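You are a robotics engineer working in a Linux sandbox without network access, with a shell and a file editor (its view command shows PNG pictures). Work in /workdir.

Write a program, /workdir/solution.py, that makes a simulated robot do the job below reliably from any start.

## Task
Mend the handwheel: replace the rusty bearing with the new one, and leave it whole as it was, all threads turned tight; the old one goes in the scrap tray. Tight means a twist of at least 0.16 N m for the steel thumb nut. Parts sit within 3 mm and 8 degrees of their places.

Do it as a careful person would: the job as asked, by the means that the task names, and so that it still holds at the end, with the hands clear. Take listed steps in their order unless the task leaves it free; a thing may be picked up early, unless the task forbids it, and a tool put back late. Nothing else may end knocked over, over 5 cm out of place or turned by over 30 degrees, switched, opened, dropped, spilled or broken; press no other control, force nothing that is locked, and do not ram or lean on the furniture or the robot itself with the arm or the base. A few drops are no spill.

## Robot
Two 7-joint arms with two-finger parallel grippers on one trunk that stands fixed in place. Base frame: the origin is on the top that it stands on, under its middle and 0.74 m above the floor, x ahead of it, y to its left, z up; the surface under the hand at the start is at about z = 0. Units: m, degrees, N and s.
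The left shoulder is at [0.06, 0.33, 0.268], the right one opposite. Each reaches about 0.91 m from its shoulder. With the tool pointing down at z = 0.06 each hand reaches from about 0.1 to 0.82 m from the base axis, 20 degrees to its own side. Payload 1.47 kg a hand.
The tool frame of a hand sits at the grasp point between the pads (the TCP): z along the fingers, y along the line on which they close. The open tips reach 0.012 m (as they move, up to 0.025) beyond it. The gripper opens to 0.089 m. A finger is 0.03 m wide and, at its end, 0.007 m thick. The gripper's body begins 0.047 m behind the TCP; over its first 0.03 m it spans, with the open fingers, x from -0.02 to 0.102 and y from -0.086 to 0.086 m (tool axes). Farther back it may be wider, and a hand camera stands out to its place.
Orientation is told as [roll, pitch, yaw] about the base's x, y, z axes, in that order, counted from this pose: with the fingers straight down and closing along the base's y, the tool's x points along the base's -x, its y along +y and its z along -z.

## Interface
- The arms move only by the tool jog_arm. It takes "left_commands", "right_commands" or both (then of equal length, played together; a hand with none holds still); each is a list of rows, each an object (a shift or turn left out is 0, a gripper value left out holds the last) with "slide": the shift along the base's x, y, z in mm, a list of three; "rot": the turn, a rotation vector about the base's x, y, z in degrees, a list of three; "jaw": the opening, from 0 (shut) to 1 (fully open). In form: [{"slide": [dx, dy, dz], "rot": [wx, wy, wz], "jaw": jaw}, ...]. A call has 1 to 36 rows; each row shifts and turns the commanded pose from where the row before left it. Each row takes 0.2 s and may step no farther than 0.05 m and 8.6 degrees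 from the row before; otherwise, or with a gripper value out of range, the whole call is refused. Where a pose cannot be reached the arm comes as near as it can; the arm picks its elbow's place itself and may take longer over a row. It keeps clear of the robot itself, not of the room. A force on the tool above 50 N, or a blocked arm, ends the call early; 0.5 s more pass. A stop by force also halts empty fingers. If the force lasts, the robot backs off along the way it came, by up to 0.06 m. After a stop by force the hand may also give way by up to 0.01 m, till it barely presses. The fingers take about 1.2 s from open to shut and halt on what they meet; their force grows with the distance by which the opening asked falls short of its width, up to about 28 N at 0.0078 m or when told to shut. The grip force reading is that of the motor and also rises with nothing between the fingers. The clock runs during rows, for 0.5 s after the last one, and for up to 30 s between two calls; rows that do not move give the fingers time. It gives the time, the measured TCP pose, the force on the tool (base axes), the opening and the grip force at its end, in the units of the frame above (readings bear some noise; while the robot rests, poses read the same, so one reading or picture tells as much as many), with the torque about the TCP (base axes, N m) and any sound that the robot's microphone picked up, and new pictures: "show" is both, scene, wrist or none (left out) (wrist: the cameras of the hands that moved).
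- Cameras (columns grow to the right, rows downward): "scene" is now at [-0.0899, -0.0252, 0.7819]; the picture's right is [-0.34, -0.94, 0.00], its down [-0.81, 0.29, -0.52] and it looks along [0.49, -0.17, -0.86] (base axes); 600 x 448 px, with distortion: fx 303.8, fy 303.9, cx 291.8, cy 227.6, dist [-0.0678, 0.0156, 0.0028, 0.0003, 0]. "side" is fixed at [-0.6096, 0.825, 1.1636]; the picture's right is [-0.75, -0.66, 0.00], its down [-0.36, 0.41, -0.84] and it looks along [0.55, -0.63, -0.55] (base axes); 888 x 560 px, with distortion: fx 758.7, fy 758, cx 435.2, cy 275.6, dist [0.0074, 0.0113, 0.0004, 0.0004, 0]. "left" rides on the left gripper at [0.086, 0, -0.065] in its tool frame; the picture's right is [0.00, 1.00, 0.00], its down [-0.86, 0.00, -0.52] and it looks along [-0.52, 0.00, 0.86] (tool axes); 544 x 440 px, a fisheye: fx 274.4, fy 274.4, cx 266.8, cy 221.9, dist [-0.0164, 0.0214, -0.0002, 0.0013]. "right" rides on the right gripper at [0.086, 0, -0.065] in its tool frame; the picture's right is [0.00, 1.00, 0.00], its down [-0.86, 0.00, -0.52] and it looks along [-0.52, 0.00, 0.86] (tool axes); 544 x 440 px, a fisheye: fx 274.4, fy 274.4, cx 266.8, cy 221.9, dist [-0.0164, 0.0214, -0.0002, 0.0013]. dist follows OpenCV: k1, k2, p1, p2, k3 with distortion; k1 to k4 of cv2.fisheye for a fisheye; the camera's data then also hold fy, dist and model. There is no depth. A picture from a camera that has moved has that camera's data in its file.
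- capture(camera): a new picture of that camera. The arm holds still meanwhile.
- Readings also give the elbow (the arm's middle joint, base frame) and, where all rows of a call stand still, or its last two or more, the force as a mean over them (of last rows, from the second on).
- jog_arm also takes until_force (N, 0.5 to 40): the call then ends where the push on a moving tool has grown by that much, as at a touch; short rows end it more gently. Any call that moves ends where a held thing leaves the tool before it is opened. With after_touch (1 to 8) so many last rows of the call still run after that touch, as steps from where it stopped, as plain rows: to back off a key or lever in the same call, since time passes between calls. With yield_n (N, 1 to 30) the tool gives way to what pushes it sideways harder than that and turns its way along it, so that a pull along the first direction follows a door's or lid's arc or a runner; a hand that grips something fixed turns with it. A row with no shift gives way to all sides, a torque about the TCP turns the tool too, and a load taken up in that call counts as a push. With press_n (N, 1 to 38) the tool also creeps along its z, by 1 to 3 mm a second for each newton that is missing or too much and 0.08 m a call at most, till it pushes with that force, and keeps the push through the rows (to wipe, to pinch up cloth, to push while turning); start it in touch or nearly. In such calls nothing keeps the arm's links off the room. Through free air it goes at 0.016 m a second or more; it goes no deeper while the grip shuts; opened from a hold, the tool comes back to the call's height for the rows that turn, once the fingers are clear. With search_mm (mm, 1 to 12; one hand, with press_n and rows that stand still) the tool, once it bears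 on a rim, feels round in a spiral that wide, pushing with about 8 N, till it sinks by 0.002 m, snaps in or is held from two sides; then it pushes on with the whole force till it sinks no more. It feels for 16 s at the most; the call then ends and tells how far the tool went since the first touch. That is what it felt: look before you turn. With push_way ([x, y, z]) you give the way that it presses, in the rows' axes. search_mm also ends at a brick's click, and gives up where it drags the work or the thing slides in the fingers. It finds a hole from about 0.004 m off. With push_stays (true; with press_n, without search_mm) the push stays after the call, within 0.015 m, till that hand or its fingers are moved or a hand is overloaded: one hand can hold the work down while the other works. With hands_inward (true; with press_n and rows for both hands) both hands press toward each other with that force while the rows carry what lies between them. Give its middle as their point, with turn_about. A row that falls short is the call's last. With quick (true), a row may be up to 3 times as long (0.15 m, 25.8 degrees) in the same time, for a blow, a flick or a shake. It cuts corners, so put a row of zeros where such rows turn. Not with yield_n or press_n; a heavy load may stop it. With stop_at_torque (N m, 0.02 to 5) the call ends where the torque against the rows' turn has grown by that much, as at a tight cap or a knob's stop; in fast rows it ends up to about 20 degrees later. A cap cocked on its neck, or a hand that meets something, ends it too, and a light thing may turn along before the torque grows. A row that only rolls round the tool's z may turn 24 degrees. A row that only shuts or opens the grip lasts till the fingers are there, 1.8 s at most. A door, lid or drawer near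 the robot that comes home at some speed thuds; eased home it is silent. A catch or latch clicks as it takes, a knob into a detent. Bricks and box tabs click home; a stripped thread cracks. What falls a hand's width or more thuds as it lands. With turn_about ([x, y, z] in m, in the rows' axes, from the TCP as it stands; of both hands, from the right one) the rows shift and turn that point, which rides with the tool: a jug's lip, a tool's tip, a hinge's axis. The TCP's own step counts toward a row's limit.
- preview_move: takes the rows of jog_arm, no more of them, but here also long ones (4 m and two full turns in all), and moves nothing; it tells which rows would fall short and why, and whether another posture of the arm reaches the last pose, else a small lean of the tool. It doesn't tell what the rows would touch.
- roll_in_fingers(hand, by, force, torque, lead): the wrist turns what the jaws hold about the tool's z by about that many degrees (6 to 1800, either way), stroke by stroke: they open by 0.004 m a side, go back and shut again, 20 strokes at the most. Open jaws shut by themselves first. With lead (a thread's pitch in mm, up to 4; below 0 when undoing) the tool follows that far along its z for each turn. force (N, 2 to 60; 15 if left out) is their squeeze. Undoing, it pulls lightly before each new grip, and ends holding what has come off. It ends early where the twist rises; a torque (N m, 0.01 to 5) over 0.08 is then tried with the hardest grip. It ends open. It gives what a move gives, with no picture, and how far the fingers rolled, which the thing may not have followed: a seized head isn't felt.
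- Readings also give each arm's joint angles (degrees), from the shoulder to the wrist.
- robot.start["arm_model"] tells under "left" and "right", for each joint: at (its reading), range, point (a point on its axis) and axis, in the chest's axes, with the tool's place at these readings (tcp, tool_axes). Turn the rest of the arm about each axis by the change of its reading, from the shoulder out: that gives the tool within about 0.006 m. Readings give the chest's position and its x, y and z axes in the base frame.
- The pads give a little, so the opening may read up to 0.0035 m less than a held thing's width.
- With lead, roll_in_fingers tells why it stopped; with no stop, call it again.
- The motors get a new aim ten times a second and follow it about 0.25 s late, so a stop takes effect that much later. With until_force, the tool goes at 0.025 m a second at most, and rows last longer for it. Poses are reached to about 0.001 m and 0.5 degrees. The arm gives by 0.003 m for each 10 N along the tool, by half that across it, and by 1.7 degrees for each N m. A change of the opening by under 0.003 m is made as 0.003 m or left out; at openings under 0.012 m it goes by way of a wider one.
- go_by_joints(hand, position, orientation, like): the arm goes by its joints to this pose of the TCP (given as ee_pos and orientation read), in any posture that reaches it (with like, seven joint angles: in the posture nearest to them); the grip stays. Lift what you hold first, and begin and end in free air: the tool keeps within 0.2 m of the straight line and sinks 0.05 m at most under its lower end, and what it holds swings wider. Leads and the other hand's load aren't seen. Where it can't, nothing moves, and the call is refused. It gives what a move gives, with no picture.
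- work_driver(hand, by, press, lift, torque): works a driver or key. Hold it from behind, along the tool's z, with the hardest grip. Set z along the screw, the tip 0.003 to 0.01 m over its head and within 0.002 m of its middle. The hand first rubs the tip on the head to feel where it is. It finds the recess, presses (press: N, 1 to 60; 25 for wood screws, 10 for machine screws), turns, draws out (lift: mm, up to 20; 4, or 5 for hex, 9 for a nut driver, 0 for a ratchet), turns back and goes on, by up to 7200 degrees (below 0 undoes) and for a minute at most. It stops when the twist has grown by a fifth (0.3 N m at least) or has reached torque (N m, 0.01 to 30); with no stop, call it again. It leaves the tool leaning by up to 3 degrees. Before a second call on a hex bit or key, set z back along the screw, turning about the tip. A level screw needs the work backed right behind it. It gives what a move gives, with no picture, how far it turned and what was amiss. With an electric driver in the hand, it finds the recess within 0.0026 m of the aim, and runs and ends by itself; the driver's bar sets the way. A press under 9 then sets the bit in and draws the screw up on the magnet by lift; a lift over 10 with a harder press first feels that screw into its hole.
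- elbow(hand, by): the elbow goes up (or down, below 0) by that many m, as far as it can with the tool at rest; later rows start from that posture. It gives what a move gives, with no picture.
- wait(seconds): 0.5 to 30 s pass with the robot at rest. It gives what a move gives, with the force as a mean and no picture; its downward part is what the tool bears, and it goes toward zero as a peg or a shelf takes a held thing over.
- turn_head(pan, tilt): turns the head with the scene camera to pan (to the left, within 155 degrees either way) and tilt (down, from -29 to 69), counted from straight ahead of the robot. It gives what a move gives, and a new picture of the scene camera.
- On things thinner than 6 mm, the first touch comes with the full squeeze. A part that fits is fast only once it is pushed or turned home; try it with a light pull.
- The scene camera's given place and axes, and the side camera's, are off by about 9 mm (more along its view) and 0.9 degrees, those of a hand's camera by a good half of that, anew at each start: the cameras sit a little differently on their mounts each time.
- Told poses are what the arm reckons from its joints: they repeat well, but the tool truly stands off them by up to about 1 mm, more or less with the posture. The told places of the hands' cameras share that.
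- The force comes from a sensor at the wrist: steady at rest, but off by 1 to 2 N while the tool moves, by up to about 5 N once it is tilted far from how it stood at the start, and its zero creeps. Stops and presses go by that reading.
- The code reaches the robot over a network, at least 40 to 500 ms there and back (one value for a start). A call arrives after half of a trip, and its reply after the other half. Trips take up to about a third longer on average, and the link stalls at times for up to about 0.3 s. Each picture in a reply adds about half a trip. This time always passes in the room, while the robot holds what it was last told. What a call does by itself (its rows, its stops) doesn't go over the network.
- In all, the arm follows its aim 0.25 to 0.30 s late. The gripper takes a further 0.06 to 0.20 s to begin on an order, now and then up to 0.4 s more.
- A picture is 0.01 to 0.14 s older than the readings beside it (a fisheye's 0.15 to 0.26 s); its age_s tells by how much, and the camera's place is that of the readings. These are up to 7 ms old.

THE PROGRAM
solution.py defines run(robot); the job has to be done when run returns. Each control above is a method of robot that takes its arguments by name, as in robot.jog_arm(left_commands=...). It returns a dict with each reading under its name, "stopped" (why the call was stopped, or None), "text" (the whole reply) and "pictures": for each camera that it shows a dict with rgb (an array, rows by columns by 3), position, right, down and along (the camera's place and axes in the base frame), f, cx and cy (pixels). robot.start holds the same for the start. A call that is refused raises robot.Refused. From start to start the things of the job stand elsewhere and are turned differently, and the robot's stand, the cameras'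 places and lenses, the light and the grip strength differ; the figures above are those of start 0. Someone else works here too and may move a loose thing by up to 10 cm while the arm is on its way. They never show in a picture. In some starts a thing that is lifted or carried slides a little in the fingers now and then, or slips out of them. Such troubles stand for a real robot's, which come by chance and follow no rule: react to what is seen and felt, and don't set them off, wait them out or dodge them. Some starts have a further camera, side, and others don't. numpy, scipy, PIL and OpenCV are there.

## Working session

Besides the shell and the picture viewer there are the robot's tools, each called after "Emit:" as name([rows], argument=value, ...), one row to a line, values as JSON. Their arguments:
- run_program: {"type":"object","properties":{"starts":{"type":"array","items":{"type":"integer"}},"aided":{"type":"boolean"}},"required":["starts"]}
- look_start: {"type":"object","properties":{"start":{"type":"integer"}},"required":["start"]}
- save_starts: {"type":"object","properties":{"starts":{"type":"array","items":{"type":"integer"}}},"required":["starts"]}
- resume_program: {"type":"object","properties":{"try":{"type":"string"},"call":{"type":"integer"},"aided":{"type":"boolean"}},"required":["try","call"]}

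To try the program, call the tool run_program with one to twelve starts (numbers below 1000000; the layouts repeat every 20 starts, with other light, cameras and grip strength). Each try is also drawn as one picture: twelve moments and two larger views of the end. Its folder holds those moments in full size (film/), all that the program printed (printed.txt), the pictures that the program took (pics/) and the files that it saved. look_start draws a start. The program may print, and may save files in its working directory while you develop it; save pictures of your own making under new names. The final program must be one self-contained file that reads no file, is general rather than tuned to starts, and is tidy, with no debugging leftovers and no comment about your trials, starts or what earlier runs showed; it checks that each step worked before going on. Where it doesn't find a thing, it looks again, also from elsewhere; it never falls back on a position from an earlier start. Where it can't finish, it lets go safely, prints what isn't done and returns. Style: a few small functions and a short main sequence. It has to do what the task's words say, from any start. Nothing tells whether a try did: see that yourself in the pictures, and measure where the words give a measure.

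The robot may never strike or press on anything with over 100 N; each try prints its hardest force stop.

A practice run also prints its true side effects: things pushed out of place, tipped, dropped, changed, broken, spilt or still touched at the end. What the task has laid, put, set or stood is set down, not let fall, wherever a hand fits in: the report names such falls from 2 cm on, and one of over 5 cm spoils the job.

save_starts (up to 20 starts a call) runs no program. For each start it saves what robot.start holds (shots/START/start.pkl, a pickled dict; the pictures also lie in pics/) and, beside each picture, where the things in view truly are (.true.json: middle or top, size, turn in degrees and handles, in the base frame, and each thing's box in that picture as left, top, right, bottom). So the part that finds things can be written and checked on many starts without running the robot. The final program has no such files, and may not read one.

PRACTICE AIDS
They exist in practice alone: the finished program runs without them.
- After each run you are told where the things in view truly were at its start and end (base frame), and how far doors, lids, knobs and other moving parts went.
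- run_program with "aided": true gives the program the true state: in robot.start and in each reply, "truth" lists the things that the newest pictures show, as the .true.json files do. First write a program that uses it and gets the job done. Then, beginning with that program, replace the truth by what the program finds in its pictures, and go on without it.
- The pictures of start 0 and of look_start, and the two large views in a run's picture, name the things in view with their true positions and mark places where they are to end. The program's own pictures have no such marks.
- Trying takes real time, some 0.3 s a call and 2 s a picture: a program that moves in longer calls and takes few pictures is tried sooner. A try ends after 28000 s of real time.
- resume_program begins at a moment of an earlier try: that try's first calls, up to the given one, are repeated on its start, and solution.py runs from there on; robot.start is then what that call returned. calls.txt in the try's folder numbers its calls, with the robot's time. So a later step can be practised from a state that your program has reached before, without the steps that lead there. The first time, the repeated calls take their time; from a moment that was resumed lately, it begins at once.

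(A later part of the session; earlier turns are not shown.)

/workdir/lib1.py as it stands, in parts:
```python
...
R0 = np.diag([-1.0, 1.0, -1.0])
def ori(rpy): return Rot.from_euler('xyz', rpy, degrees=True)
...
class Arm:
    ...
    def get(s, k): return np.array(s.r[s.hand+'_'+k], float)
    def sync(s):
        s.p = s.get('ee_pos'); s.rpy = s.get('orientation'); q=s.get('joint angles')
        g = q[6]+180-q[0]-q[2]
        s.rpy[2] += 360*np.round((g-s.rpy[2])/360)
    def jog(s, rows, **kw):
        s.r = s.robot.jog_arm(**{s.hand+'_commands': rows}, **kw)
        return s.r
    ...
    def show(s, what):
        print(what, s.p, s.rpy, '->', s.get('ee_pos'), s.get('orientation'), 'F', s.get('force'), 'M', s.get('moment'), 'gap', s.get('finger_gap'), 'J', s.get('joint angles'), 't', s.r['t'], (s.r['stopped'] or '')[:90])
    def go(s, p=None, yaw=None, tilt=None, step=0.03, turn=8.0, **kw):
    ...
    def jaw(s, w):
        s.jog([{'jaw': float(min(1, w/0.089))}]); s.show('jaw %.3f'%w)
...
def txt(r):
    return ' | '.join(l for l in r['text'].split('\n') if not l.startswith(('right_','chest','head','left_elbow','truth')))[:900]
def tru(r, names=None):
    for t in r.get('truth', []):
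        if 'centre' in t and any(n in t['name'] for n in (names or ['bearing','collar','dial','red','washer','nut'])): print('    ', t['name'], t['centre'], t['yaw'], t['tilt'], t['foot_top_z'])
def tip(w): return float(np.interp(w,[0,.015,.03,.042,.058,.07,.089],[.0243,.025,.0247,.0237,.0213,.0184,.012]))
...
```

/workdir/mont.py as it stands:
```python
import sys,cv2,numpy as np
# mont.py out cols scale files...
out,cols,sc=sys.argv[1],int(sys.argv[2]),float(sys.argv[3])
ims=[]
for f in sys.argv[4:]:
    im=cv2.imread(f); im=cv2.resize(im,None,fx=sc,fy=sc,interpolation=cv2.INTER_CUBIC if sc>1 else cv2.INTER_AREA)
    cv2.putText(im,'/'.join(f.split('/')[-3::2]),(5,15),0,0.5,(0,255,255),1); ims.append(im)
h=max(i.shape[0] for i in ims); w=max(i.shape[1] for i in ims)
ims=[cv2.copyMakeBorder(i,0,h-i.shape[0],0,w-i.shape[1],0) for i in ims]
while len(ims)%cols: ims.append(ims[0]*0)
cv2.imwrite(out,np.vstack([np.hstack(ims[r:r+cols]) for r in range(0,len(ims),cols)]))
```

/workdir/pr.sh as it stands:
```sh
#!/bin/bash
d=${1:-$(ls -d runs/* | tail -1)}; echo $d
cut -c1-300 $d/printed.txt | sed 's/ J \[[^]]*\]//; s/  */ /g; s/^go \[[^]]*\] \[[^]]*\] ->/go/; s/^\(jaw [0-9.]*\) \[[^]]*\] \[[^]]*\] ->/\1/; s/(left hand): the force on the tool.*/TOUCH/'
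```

```bash
cd /workdir && ./pr.sh; ls runs/008_start16/pics | head -50
```

```text
runs/008_start16
go [0.2735 0.0748 0.2103] [ 0.1 22.7 149.6] F [-0.4 -0.3 0.5] M [ 0.07 -0.03 0.03] gap 0.0579 t 234.1 
 rusty bearing [0.282, 0.07, 0.057] -90.0 0 [0.05, 0.064]
jaw 0.058 [0.2736 0.0746 0.2103] [ 0.1 22.7 149.8] F [-0.3 -0.4 0.5] M [ 0.07 -0.01 0.03] gap 0.0579 t 235.3 
go [0.274 0.0746 0.1078] [ -0.2 22.9 149.7] F [-0.2 0.1 0.6] M [0. 0.02 0.01] gap 0.0579 t 236.7 
 rusty bearing [0.282, 0.07, 0.057] -90.0 0 [0.05, 0.064]
down [0.2739 0.0749 0.0824] [ 0. 23.6 150.2] -> [0.2739 0.0749 0.0824] [ 0. 23.6 150.2] F [-0.3 -0.4 0.8] M [0.09 0.01 0.03] gap 0.0579 t 239.4 stopped in row 8 TOUCH
 rusty bearing [0.282, 0.07, 0.057] -90.0 0 [0.05, 0.064]
jaw 0.000 [0.2738 0.0749 0.0822] [ -0.1 23.6 150.2] F [-0.4 -0.4 1.2] M [0.08 0.04 0.04] gap 0.0419 t 241.4 
 rusty bearing [0.282, 0.07, 0.057] -90.0 0 [0.05, 0.064]
up [0.2738 0.0755 0.2138] [ 0. 23.5 150.2] -> [0.2738 0.0755 0.2138] [ 0. 23.5 150.2] F [-0.3 -0.3 -0.6] M [0.07 0. 0.03] gap 0.0419 t 244.9 
 rusty bearing [0.282, 0.071, 0.189] -90.0 0 [0.182, 0.196]
go [ 0.4428 -0.1212 0.2105] [ -0.1 22.8 -179.9] F [-0.6 -0.1 -0.1] M [ 0.02 -0.01 0.01] gap 0.0419 t 247.4 
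go [ 0.4413 -0.1196 0.0448] [ 0.3 23.1 -179.8] F [-0.5 -0.1 -0.4] M [0.01 0.01 0. ] gap 0.0419 t 249.3 
go [ 0.4424 -0.1191 0.0453] [ -0.3 23.1 179.5] F [-0.1 -0.1 -0.4] M [0.02 0.04 0. ] gap 0.0419 t 250.1 
go [ 0.4426 -0.1202 0.0448] [ 0.2 23. -179.8] F [-0.1 -0.2 -0.7] M [0.04 0.04 0.01] gap 0.0419 t 250.9 
go [ 0.4424 -0.12 0.0453] [ -0.3 23. -180. ] F [ 0. -0.4 -0.5] M [0.06 0.05 0.02] gap 0.0419 t 251.7 
 rusty bearing [0.451, -0.12, 0.02] -60.0 1 [0.013, 0.027]
down [ 0.4426 -0.1203 0.0362] [ -0.3 23.1 180. ] -> [ 0.4426 -0.1203 0.0362] [ -0.3 23.1 -180. ] F [ 0.3 -0.2 0.8] M [0.01 0.01 0.02] gap 0.0419 t 253.7 stopped in row 7 TOUCH
 over seat 1.3877787807814457e-17
 rusty bearing [0.452, -0.12, 0.011] -60.0 0 [0.004, 0.018]
jaw 0.054 [ 0.4426 -0.1202 0.0362] [ -0.3 23.1 -180. ] F [ 0. -0.2 0.9] M [0.03 0.05 0.01] gap 0.0544 t 254.8 
 rusty bearing [0.452, -0.12, 0.011] -60.0 0 [0.004, 0.018]
up [ 0.4422 -0.12 0.2108] [ -0.2 23.1 180. ] -> [ 0.4422 -0.12 0.2108] [ -0.2 23.1 -180. ] F [0.1 0. 0.6] M [0.01 0.05 0. ] gap 0.0544 t 259.1 
go [ 0.2205 -0.1015 0.21 ] [ 0. 22.8 149.9] F [-0.5 -0.4 0.3] M [ 0.08 -0.03 0.04] gap 0.0544 t 261.3 
 new bearing [0.228, -0.106, 0.007] 142.0 0 [0.0, 0.014]
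jaw 0.058 [ 0.2204 -0.1018 0.2101] [ 0. 22.7 149.9] F [-0.1 -0.4 0.7] M [0.09 0.02 0.02] gap 0.0582 t 262.8 
go [ 0.219 -0.1008 0.0589] [ 0.1 23.1 150.1] F [-0.2 -0.2 0.7] M [0.06 0.01 0.02] gap 0.0582 t 264.6 
go [ 0.2203 -0.1017 0.0583] [ 0.1 23.1 150.1] F [-0.3 -0.2 0.4] M [ 0.06 -0.01 0.02] gap 0.0582 t 265.4 
go [ 0.2207 -0.101 0.0596] [ 0.1 23.2 150.1] F [-0.3 -0.6 0.8] M [0.12 0. 0.04] gap 0.0582 t 266.2 
go [ 0.219 -0.1018 0.058 ] [ -0.4 22.9 149.9] F [ 0. -0.3 1. ] M [0.08 0.05 0.02] gap 0.0582 t 267.0 
go [ 0.2202 -0.1017 0.0596] [ 0.3 22.7 150.2] F [-0.3 -0.1 1.1] M [0.05 0.01 0.02] gap 0.0582 t 267.9 
 new bearing [0.228, -0.106, 0.007] 142.0 0 [0.0, 0.014]
down [ 0.2205 -0.1013 0.0287] [ 0.3 22.6 150.2] -> [ 0.2205 -0.1013 0.0287] [ 0.3 22.6 150.2] F [-0.3 -0.2 0.9] M [0.07 0.01 0.02] gap 0.0582 t 270.1 
 new bearing [0.228, -0.106, 0.007] 142.0 0 [0.0, 0.014]
jaw 0.000 [ 0.2204 -0.1013 0.0288] [ 0.3 22.6 150.2] F [-0.4 0. 1.3] M [0.05 0.02 0.02] gap 0.0416 t 271.6 
 new bearing [0.229, -0.106, 0.007] 142.0 0 [0.0, 0.014]
up [ 0.2204 -0.1013 0.2096] [ 0.2 23. 150. ] -> [ 0.2204 -0.1013 0.2096] [ 0.2 23. 150. ] F [-0.2 0. -0.2] M [0.04 0.03 0. ] gap 0.0416 t 276.2 
 new bearing [0.228, -0.106, 0.188] 142.0 0 [0.181, 0.195]
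go [0.2738 0.0744 0.2096] [ 0.2 23. 150. ] F [-0.3 -0.6 -0.5] M [ 0.12 -0.01 0.05] gap 0.0416 t 278.3 
go [0.2747 0.0754 0.1712] [ 0.1 23. 150. ] F [-0.7 0. -0.3] M [ 0.07 -0.01 0.03] gap 0.0416 t 279.3 
go [0.2749 0.0737 0.1706] [ 0. 22.7 150. ] F [-0.5 -0.3 -0.4] M [ 0.07 -0.01 0.03] gap 0.0416 t 280.1 
go [0.2737 0.0751 0.1709] [ -0.2 23.2 149.9] F [-0.4 -0.3 -0.6] M [ 0.07 -0.01 0.03] gap 0.0416 t 280.9 
go [0.2747 0.0749 0.1713] [ -0.2 23.2 150. ] F [-0.3 -0.3 -0.5] M [0.07 0.01 0.02] gap 0.0416 t 281.7 
go [0.2748 0.074 0.1705] [ 0. 22.7 150. ] F [-0.3 -0.3 -0.5] M [0.08 0. 0.03] gap 0.0416 t 282.5 
 new bearing [0.283, 0.07, 0.148] 142.0 0 [0.141, 0.156]
down [0.275 0.0743 0.1449] [ 0. 22.7 150. ] -> [0.275 0.0743 0.1449] [ 0. 22.7 150. ] F [-0.4 -0.2 -0.2] M [0.07 0.02 0.02] gap 0.0416 t 284.9 stopped in row 8 TOUCH
Traceback (most recent call last):
 File "solution.py", line 111, in run
 put(L,'new',pt,at(0,0,0.064),0.042,0.014,150,23)
 ~~~^^^^^^^^^^^^^^^^^^^^^^^^^^^^^^^^^^^^^^^^^^^^^
 File "solution.py", line 103, in put
 down(L,d+0.006); print(' over seat',L.get('ee_pos')[2]-p[2]); T(L,name)
 ~~~~^^^^^^^^^^^
 File "solution.py", line 84, in down
 n=int(np.ceil(dz/step)); L.jog([{'slide':[0,0,-dz*1000/n]}]*n,until_force=f); L.sync(); L.show('down')
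 ~~~~~^^^^^^^^^^^^^^^^^^^^^^^^^^^^^^^^^^^^^^^^^^^^^^
 File "solution.py", line 23, in jog
 s.r = s.robot.jog_arm(**{s.hand+'_commands': rows}, **kw)
 ~~~~~~~~~~~~~~~^^^^^^^^^^^^^^^^^^^^^^^^^^^^^^^^^^^^
Refused: the rows must be a list of 1 to 36 entries
181_left.json
181_left.png
184_left.json
184_left.png
187_left.json
187_left.png
189_left.json
189_left.png
191_left.json
191_left.png
197_left.json
197_left.png
200_left.json
200_left.png
202_left.json
202_left.png
205_left.json
205_left.png
213_left.json
213_left.png
215_left.json
215_left.png
217_left.json
217_left.png
219_left.json
219_left.png
227_left.json
227_left.png
```

View /workdir/runs/008_start16/film.png

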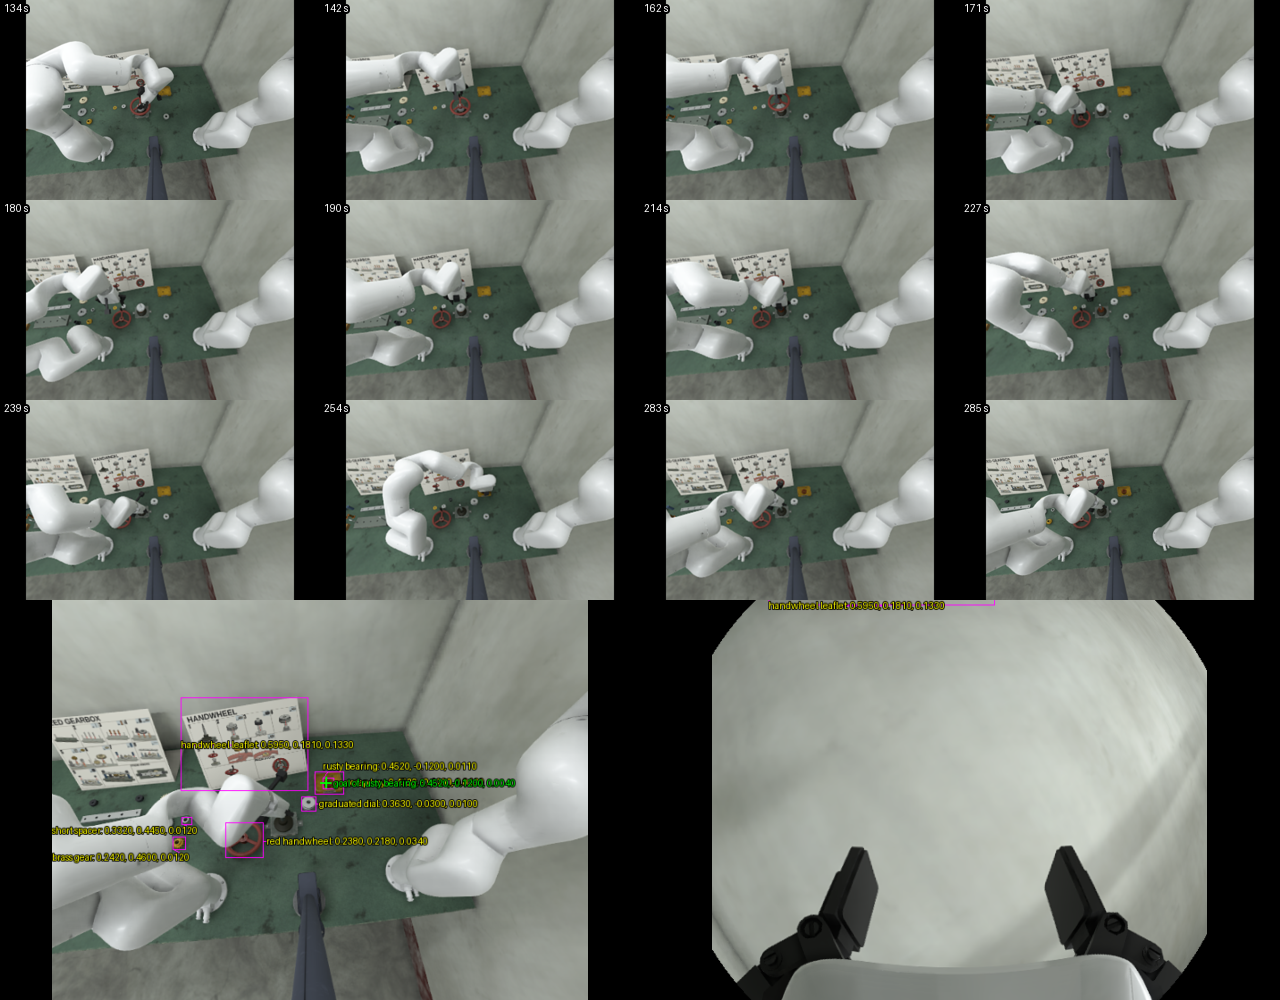

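```bash
cd /workdir && tail -30 runs/008_start16/calls.txt | cut -c1-160; python mont.py v/a.png 4 0.7 runs/008_start16/pics/{181,184,187,189,191,197,205,213,217,219,227}_left.png
```

```text
163 251.7 s jog_arm
164 251.8 s capture
165 253.7 s jog_arm
166 253.8 s capture
167 254.8 s jog_arm
168 254.9 s capture
169 259.1 s jog_arm
170 261.3 s jog_arm
171 261.4 s capture
172 262.8 s jog_arm
173 264.6 s jog_arm
174 265.4 s jog_arm
175 266.2 s jog_arm
176 267.0 s jog_arm
177 267.9 s jog_arm
178 267.9 s capture
179 270.1 s jog_arm
180 270.2 s capture
181 271.6 s jog_arm
182 271.7 s capture
183 276.2 s jog_arm
184 276.2 s capture
185 278.3 s jog_arm
186 279.3 s jog_arm
187 280.1 s jog_arm
188 280.9 s jog_arm
189 281.7 s jog_arm
190 282.5 s jog_arm
191 282.6 s capture
192 284.9 s jog_arm
```

View /workdir/v/a.png

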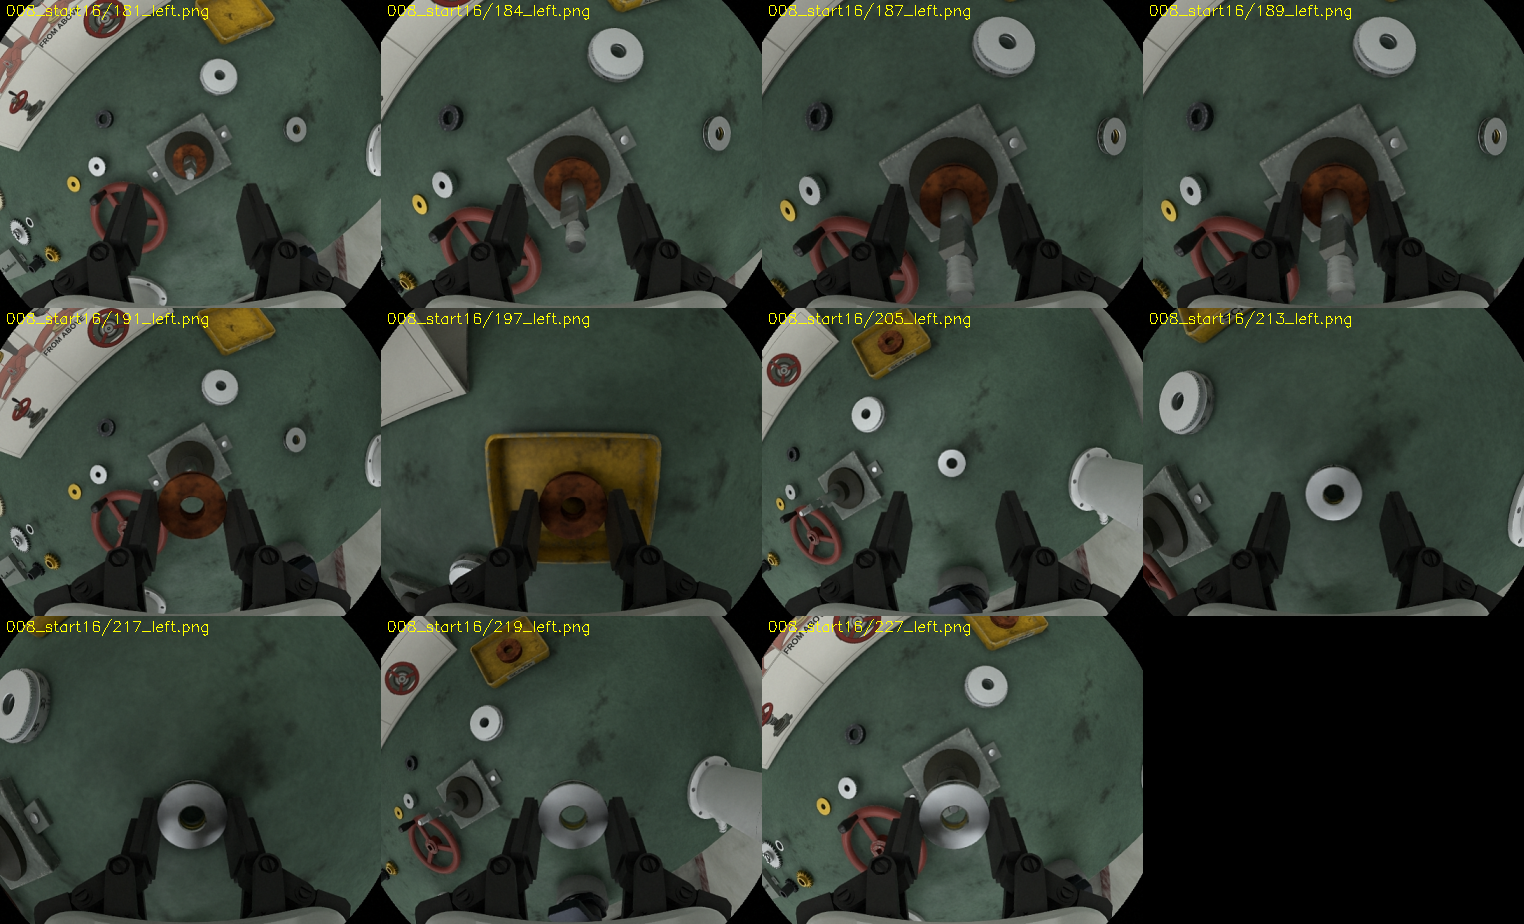

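```bash
cd /workdir && cat > body.py <<'EOF'
S=np.array([0.282,0.07,0])
def at(x,y,z): return S+[x,y,z]
def T(L,name):
    r=L.robot.capture(camera='left'); tru(r,[name])
    t=[t for t in r['truth'] if name in t['name'] and 'centre' in t]
    return t[0] if t else None
def Rm(yaw,lean): return ori([0,lean,yaw]).as_matrix()@R0
def rel(L,p,yaw=None,lean=0,**kw):
    L.sync(); L.go(p,yaw,(0,lean),**kw)
def down(L,dz,f=4,step=0.003,**kw):
    n=min(36,int(np.ceil(dz/step))); L.jog([{'slide':[0,0,-dz*1000/n]}]*n,until_force=f,**kw); L.sync(); L.show('down')
def up(L,dz,step=0.015):
    n=int(np.ceil(dz/step)); L.jog([{'slide':[0,0,dz*1000/n]}]*n); L.sync(); L.show('up')
def pick(L,name,P,w,depth,yaw,lean=0,off=0):
    pt=np.array([-off,0,tip(w)])-Rm(yaw,lean).T@np.array([0,0,-depth])
    p=P-Rm(yaw,lean)@pt
    rel(L,[p[0],p[1],0.21],yaw,lean); L.jaw(w+0.016)
    rel(L,p+[0,0,0.03],yaw,lean); T(L,name); down(L,L.get('ee_pos')[2]-p[2],step=0.004)
    L.jaw(0); t=T(L,name)
    P=np.array([*t['centre'][:2],P[2]]) if name!='red' else P
    pt=Rm(yaw,lean).T@(P-L.get('ee_pos'))
    up(L,0.21-p[2]); T(L,name)
    return pt
def search(L,mm=4,n=8):
    L.jog([{}]*3,press_n=n,search_mm=mm,push_way=[0,0,-1]); L.sync(); L.show('search'); print(txt(L.r)[:500])
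def put(L,name,pt,P,w,h,yaw,lean=0,mouth=0.139,tests=()):
    p=P-Rm(yaw,lean)@pt
    rel(L,[p[0],p[1],0.21],yaw,lean)
    q=p+[0,0,mouth+h+0.003-P[2]]
    for off in list(tests)+[(0,0)]:
        print('== test',name,off)
        rel(L,q+[off[0]/1000,off[1]/1000,0],yaw,lean); T(L,name)
        for k in range(4):
            d=L.get('ee_pos')[2]-p[2]
            down(L,d+0.004,f=6); d=L.get('ee_pos')[2]-p[2]; print('   over seat',d); T(L,name)
            if d<0.0025: break
            search(L); d=L.get('ee_pos')[2]-p[2]; print('   over seat',d); T(L,name)
            if d<0.0025: break
        if off!=(0,0): up(L,q[2]-L.get('ee_pos')[2])
    if name!='nut':
        L.jaw(w+0.012); T(L,name); up(L,0.21-L.get('ee_pos')[2])
def run(robot):
    L = Arm(robot, 'left')
    pt=Rm(150,23).T@(np.array([0.2285,-0.106,0.014])-np.array([0.2204,-0.1013,0.0288]))
    put(L,'new',pt,at(0,0,0.067),0.042,0.014,150,23,tests=[(2,0)])
    pt=pick(L,'collar',np.array([0.403,0.159,0.012]),0.03,0.006,180)
    put(L,'collar',pt,at(0,0,0.076),0.03,0.012,180,tests=[(0,2)])
    pt=pick(L,'dial',np.array([0.362,-0.03,0.02]),0.058,0.015,180)
    put(L,'dial',pt,at(0,0,0.096),0.058,0.02,180,tests=[(-2,0)])
    pt=pick(L,'red',np.array([0.239,0.219,0.026]),0.012,0.021,0,0,-0.035)
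    put(L,'red',pt,at(0,0,0.122),0.012,0.026,0)
    pt=pick(L,'washer',np.array([0.342,0.281,0.005]),0.03,0.004,120)
    put(L,'washer',pt,at(0,0,0.127),0.03,0.005,120,tests=[(2,0)])
    pt=pick(L,'nut',np.array([0.342,0.21,0.0175]),0.032,0.010,260)
    rel(L,at(0,0,0.21),260)
EOF
cat lib1.py body.py > solution.py
```

```text
(no output)
```

Emit:
resume_program(try="008_start16", call=190, aided=true)

```text
start 16: the program ran to its end; ended at 550 s after 138 calls; force stops 3, the hardest at 55 N; side effects: hw nut is still touched; picture: runs/009_start16/film.png
truly, at the start (base frame, m): new bearing middle [0.228, -0.106, 0.007], turned 142.0 degrees; graduated dial middle [0.282, 0.07, 0.086], turned -90.0 degrees; red handwheel middle [0.282, 0.07, 0.13], turned -90.0 degrees; brass washer middle [0.282, 0.07, 0.125], turned -90.0 degrees; steel thumb nut middle [0.282, 0.07, 0.136], turned -90.0 degrees; scrap tray top [0.452, -0.12, 0.004], turned 90.0 degrees; handwheel leaflet middle [0.595, 0.181, 0.133], turned -82.0 degrees; scrap tray middle [0.452, -0.12, 0.012], turned -90.0 degrees
truly, at the end (base frame, m): new bearing middle [0.228, -0.106, 0.007], turned 142.0 degrees; graduated dial middle [0.282, 0.07, 0.086], turned -90.0 degrees; red handwheel middle [0.282, 0.07, 0.13], turned -90.0 degrees; brass washer middle [0.282, 0.069, 0.125], turned -90.0 degrees; steel thumb nut middle [0.282, 0.07, 0.185], turned -135.0 degrees; rusty bearing middle [0.282, 0.07, 0.057], turned -90.0 degrees; scrap tray top [0.452, -0.12, 0.004], turned 90.0 degrees; scrap tray middle [0.452, -0.12, 0.012], turned -90.0 degrees; handwheel leaflet middle [0.595, 0.181, 0.133], turned -82.0 degrees; short spacer middle [0.332, 0.445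, 0.012], turned -90.0 degrees; brass gear middle [0.242, 0.46, 0.012], turned -90.0 degrees
   brass washer [0.282, 0.069, 0.144] -90.0 1 [0.141, 0.147]
down [0.2819 0.0697 0.1478] [  0.    0.1 119.9] -> [0.2819 0.0697 0.1478] [  0.    0.1 119.9] F [-1.   0.2  0.3] M [ 0.04 -0.1   0.01] gap 0.0301 J [113.  -37.3 -60.8 147.4 -38.   59.2  19.7] t 531.4 stopped in row 8 (left hand): the force on the tool changed by as much as was asked; the c
   over seat 9.999999999998899e-05
     brass washer [0.282, 0.069, 0.125] -90.0 0 [0.122, 0.127]
jaw 0.042 [0.2819 0.0697 0.1478] [  0.    0.1 119.9] -> [0.2819 0.0697 0.1478] [  0.    0.1 119.9] F [-0.8  0.  -0.3] M [ 0.04 -0.11  0.01] gap 0.0416 J [113.  -37.3 -60.8 147.4 -38.1  59.2  19.7] t 532.7 
     brass washer [0.282, 0.069, 0.125] -90.0 0 [0.122, 0.127]
up [0.2817 0.0699 0.2102] [ -0.1   0.2 119.9] -> [0.2817 0.0699 0.2102] [ -0.1   0.2 119.9] F [-0.3  0.  -0.5] M [ 0.03 -0.03 -0.01] gap 0.0416 J [110.7 -41.8 -52.3 141.3 -34.   70.8  19. ] t 534.4 
go [0.342 0.21  0.21 ] [  0.   0. 260.] -> [0.3431 0.2102 0.209 ] [  0.   -0.2 -99.7] F [-0.6 -0.1 -0.8] M [ 0.04 -0.08  0.  ] gap 0.0416 J [ 63.7 -39.3 -35.9 148.  -23.6  67.3 124.3] t 538.6 
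jaw 0.048 [0.342 0.21  0.21 ] [  0.   0. 260.] -> [0.3432 0.2102 0.21  ] [   0.1   -0.2 -100.2] F [-0.7  0.2 -0.5] M [ 0.   -0.1  -0.01] gap 0.0477 J [ 63.8 -39.4 -35.9 147.9 -23.6  67.5 123.9] t 539.6 
go [0.342 0.21  0.062] [  0.   0. 260.] -> [0.3422 0.2102 0.0613] [  0.    0.  -99.6] F [-0.6  0.  -0.7] M [ 0.02 -0.08  0.  ] gap 0.0477 J [ 69.2 -17.2 -50.9 160.7 -25.1  32.9 121.5] t 541.2 
     steel thumb nut [0.342, 0.21, 0.009] -134.0 0 [0.0, 0.017]
down [0.3422 0.2102 0.0324] [  0.2   0.  260.4] -> [0.3422 0.2102 0.0324] [  0.2   0.  -99.6] F [-0.6  0.5 -0.4] M [-0.04 -0.08  0.01] gap 0.0477 J [ 74.4  -8.4 -55.4 161.9 -17.5  23.7 115.7] t 543.5 
jaw 0.000 [0.3422 0.2102 0.0324] [  0.2   0.  260.4] -> [0.3421 0.2103 0.0324] [  0.2   0.  -99.6] F [-0.4  0.5  0.1] M [ 0.   -0.06  0.  ] gap 0.032 J [ 74.4  -8.4 -55.3 161.9 -17.5  23.7 115.8] t 544.9 
     steel thumb nut [0.342, 0.21, 0.009] -134.0 0 [0.0, 0.017]
up [0.3419 0.2101 0.2099] [  0.1   0.  260.4] -> [0.3419 0.2101 0.2099] [  0.1   0.  -99.6] F [-0.5  0.2 -1.5] M [ 0.   -0.06  0.  ] gap 0.032 J [ 63.2 -39.4 -35.2 148.2 -23.4  67.4 124.4] t 548.2 
     steel thumb nut [0.342, 0.21, 0.186] -134.0 0 [0.177, 0.195]
go [0.282 0.07  0.21 ] [  0.   0. 260.] -> [0.2816 0.0705 0.2093] [   0.2    0.  -100.1] F [-0.3  0.  -1.5] M [ 0.02 -0.03  0.  ] gap 0.032 J [ 76.6 -26.6 -24.7 143.3 -12.4  61.6 140.1] t 550.1
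```

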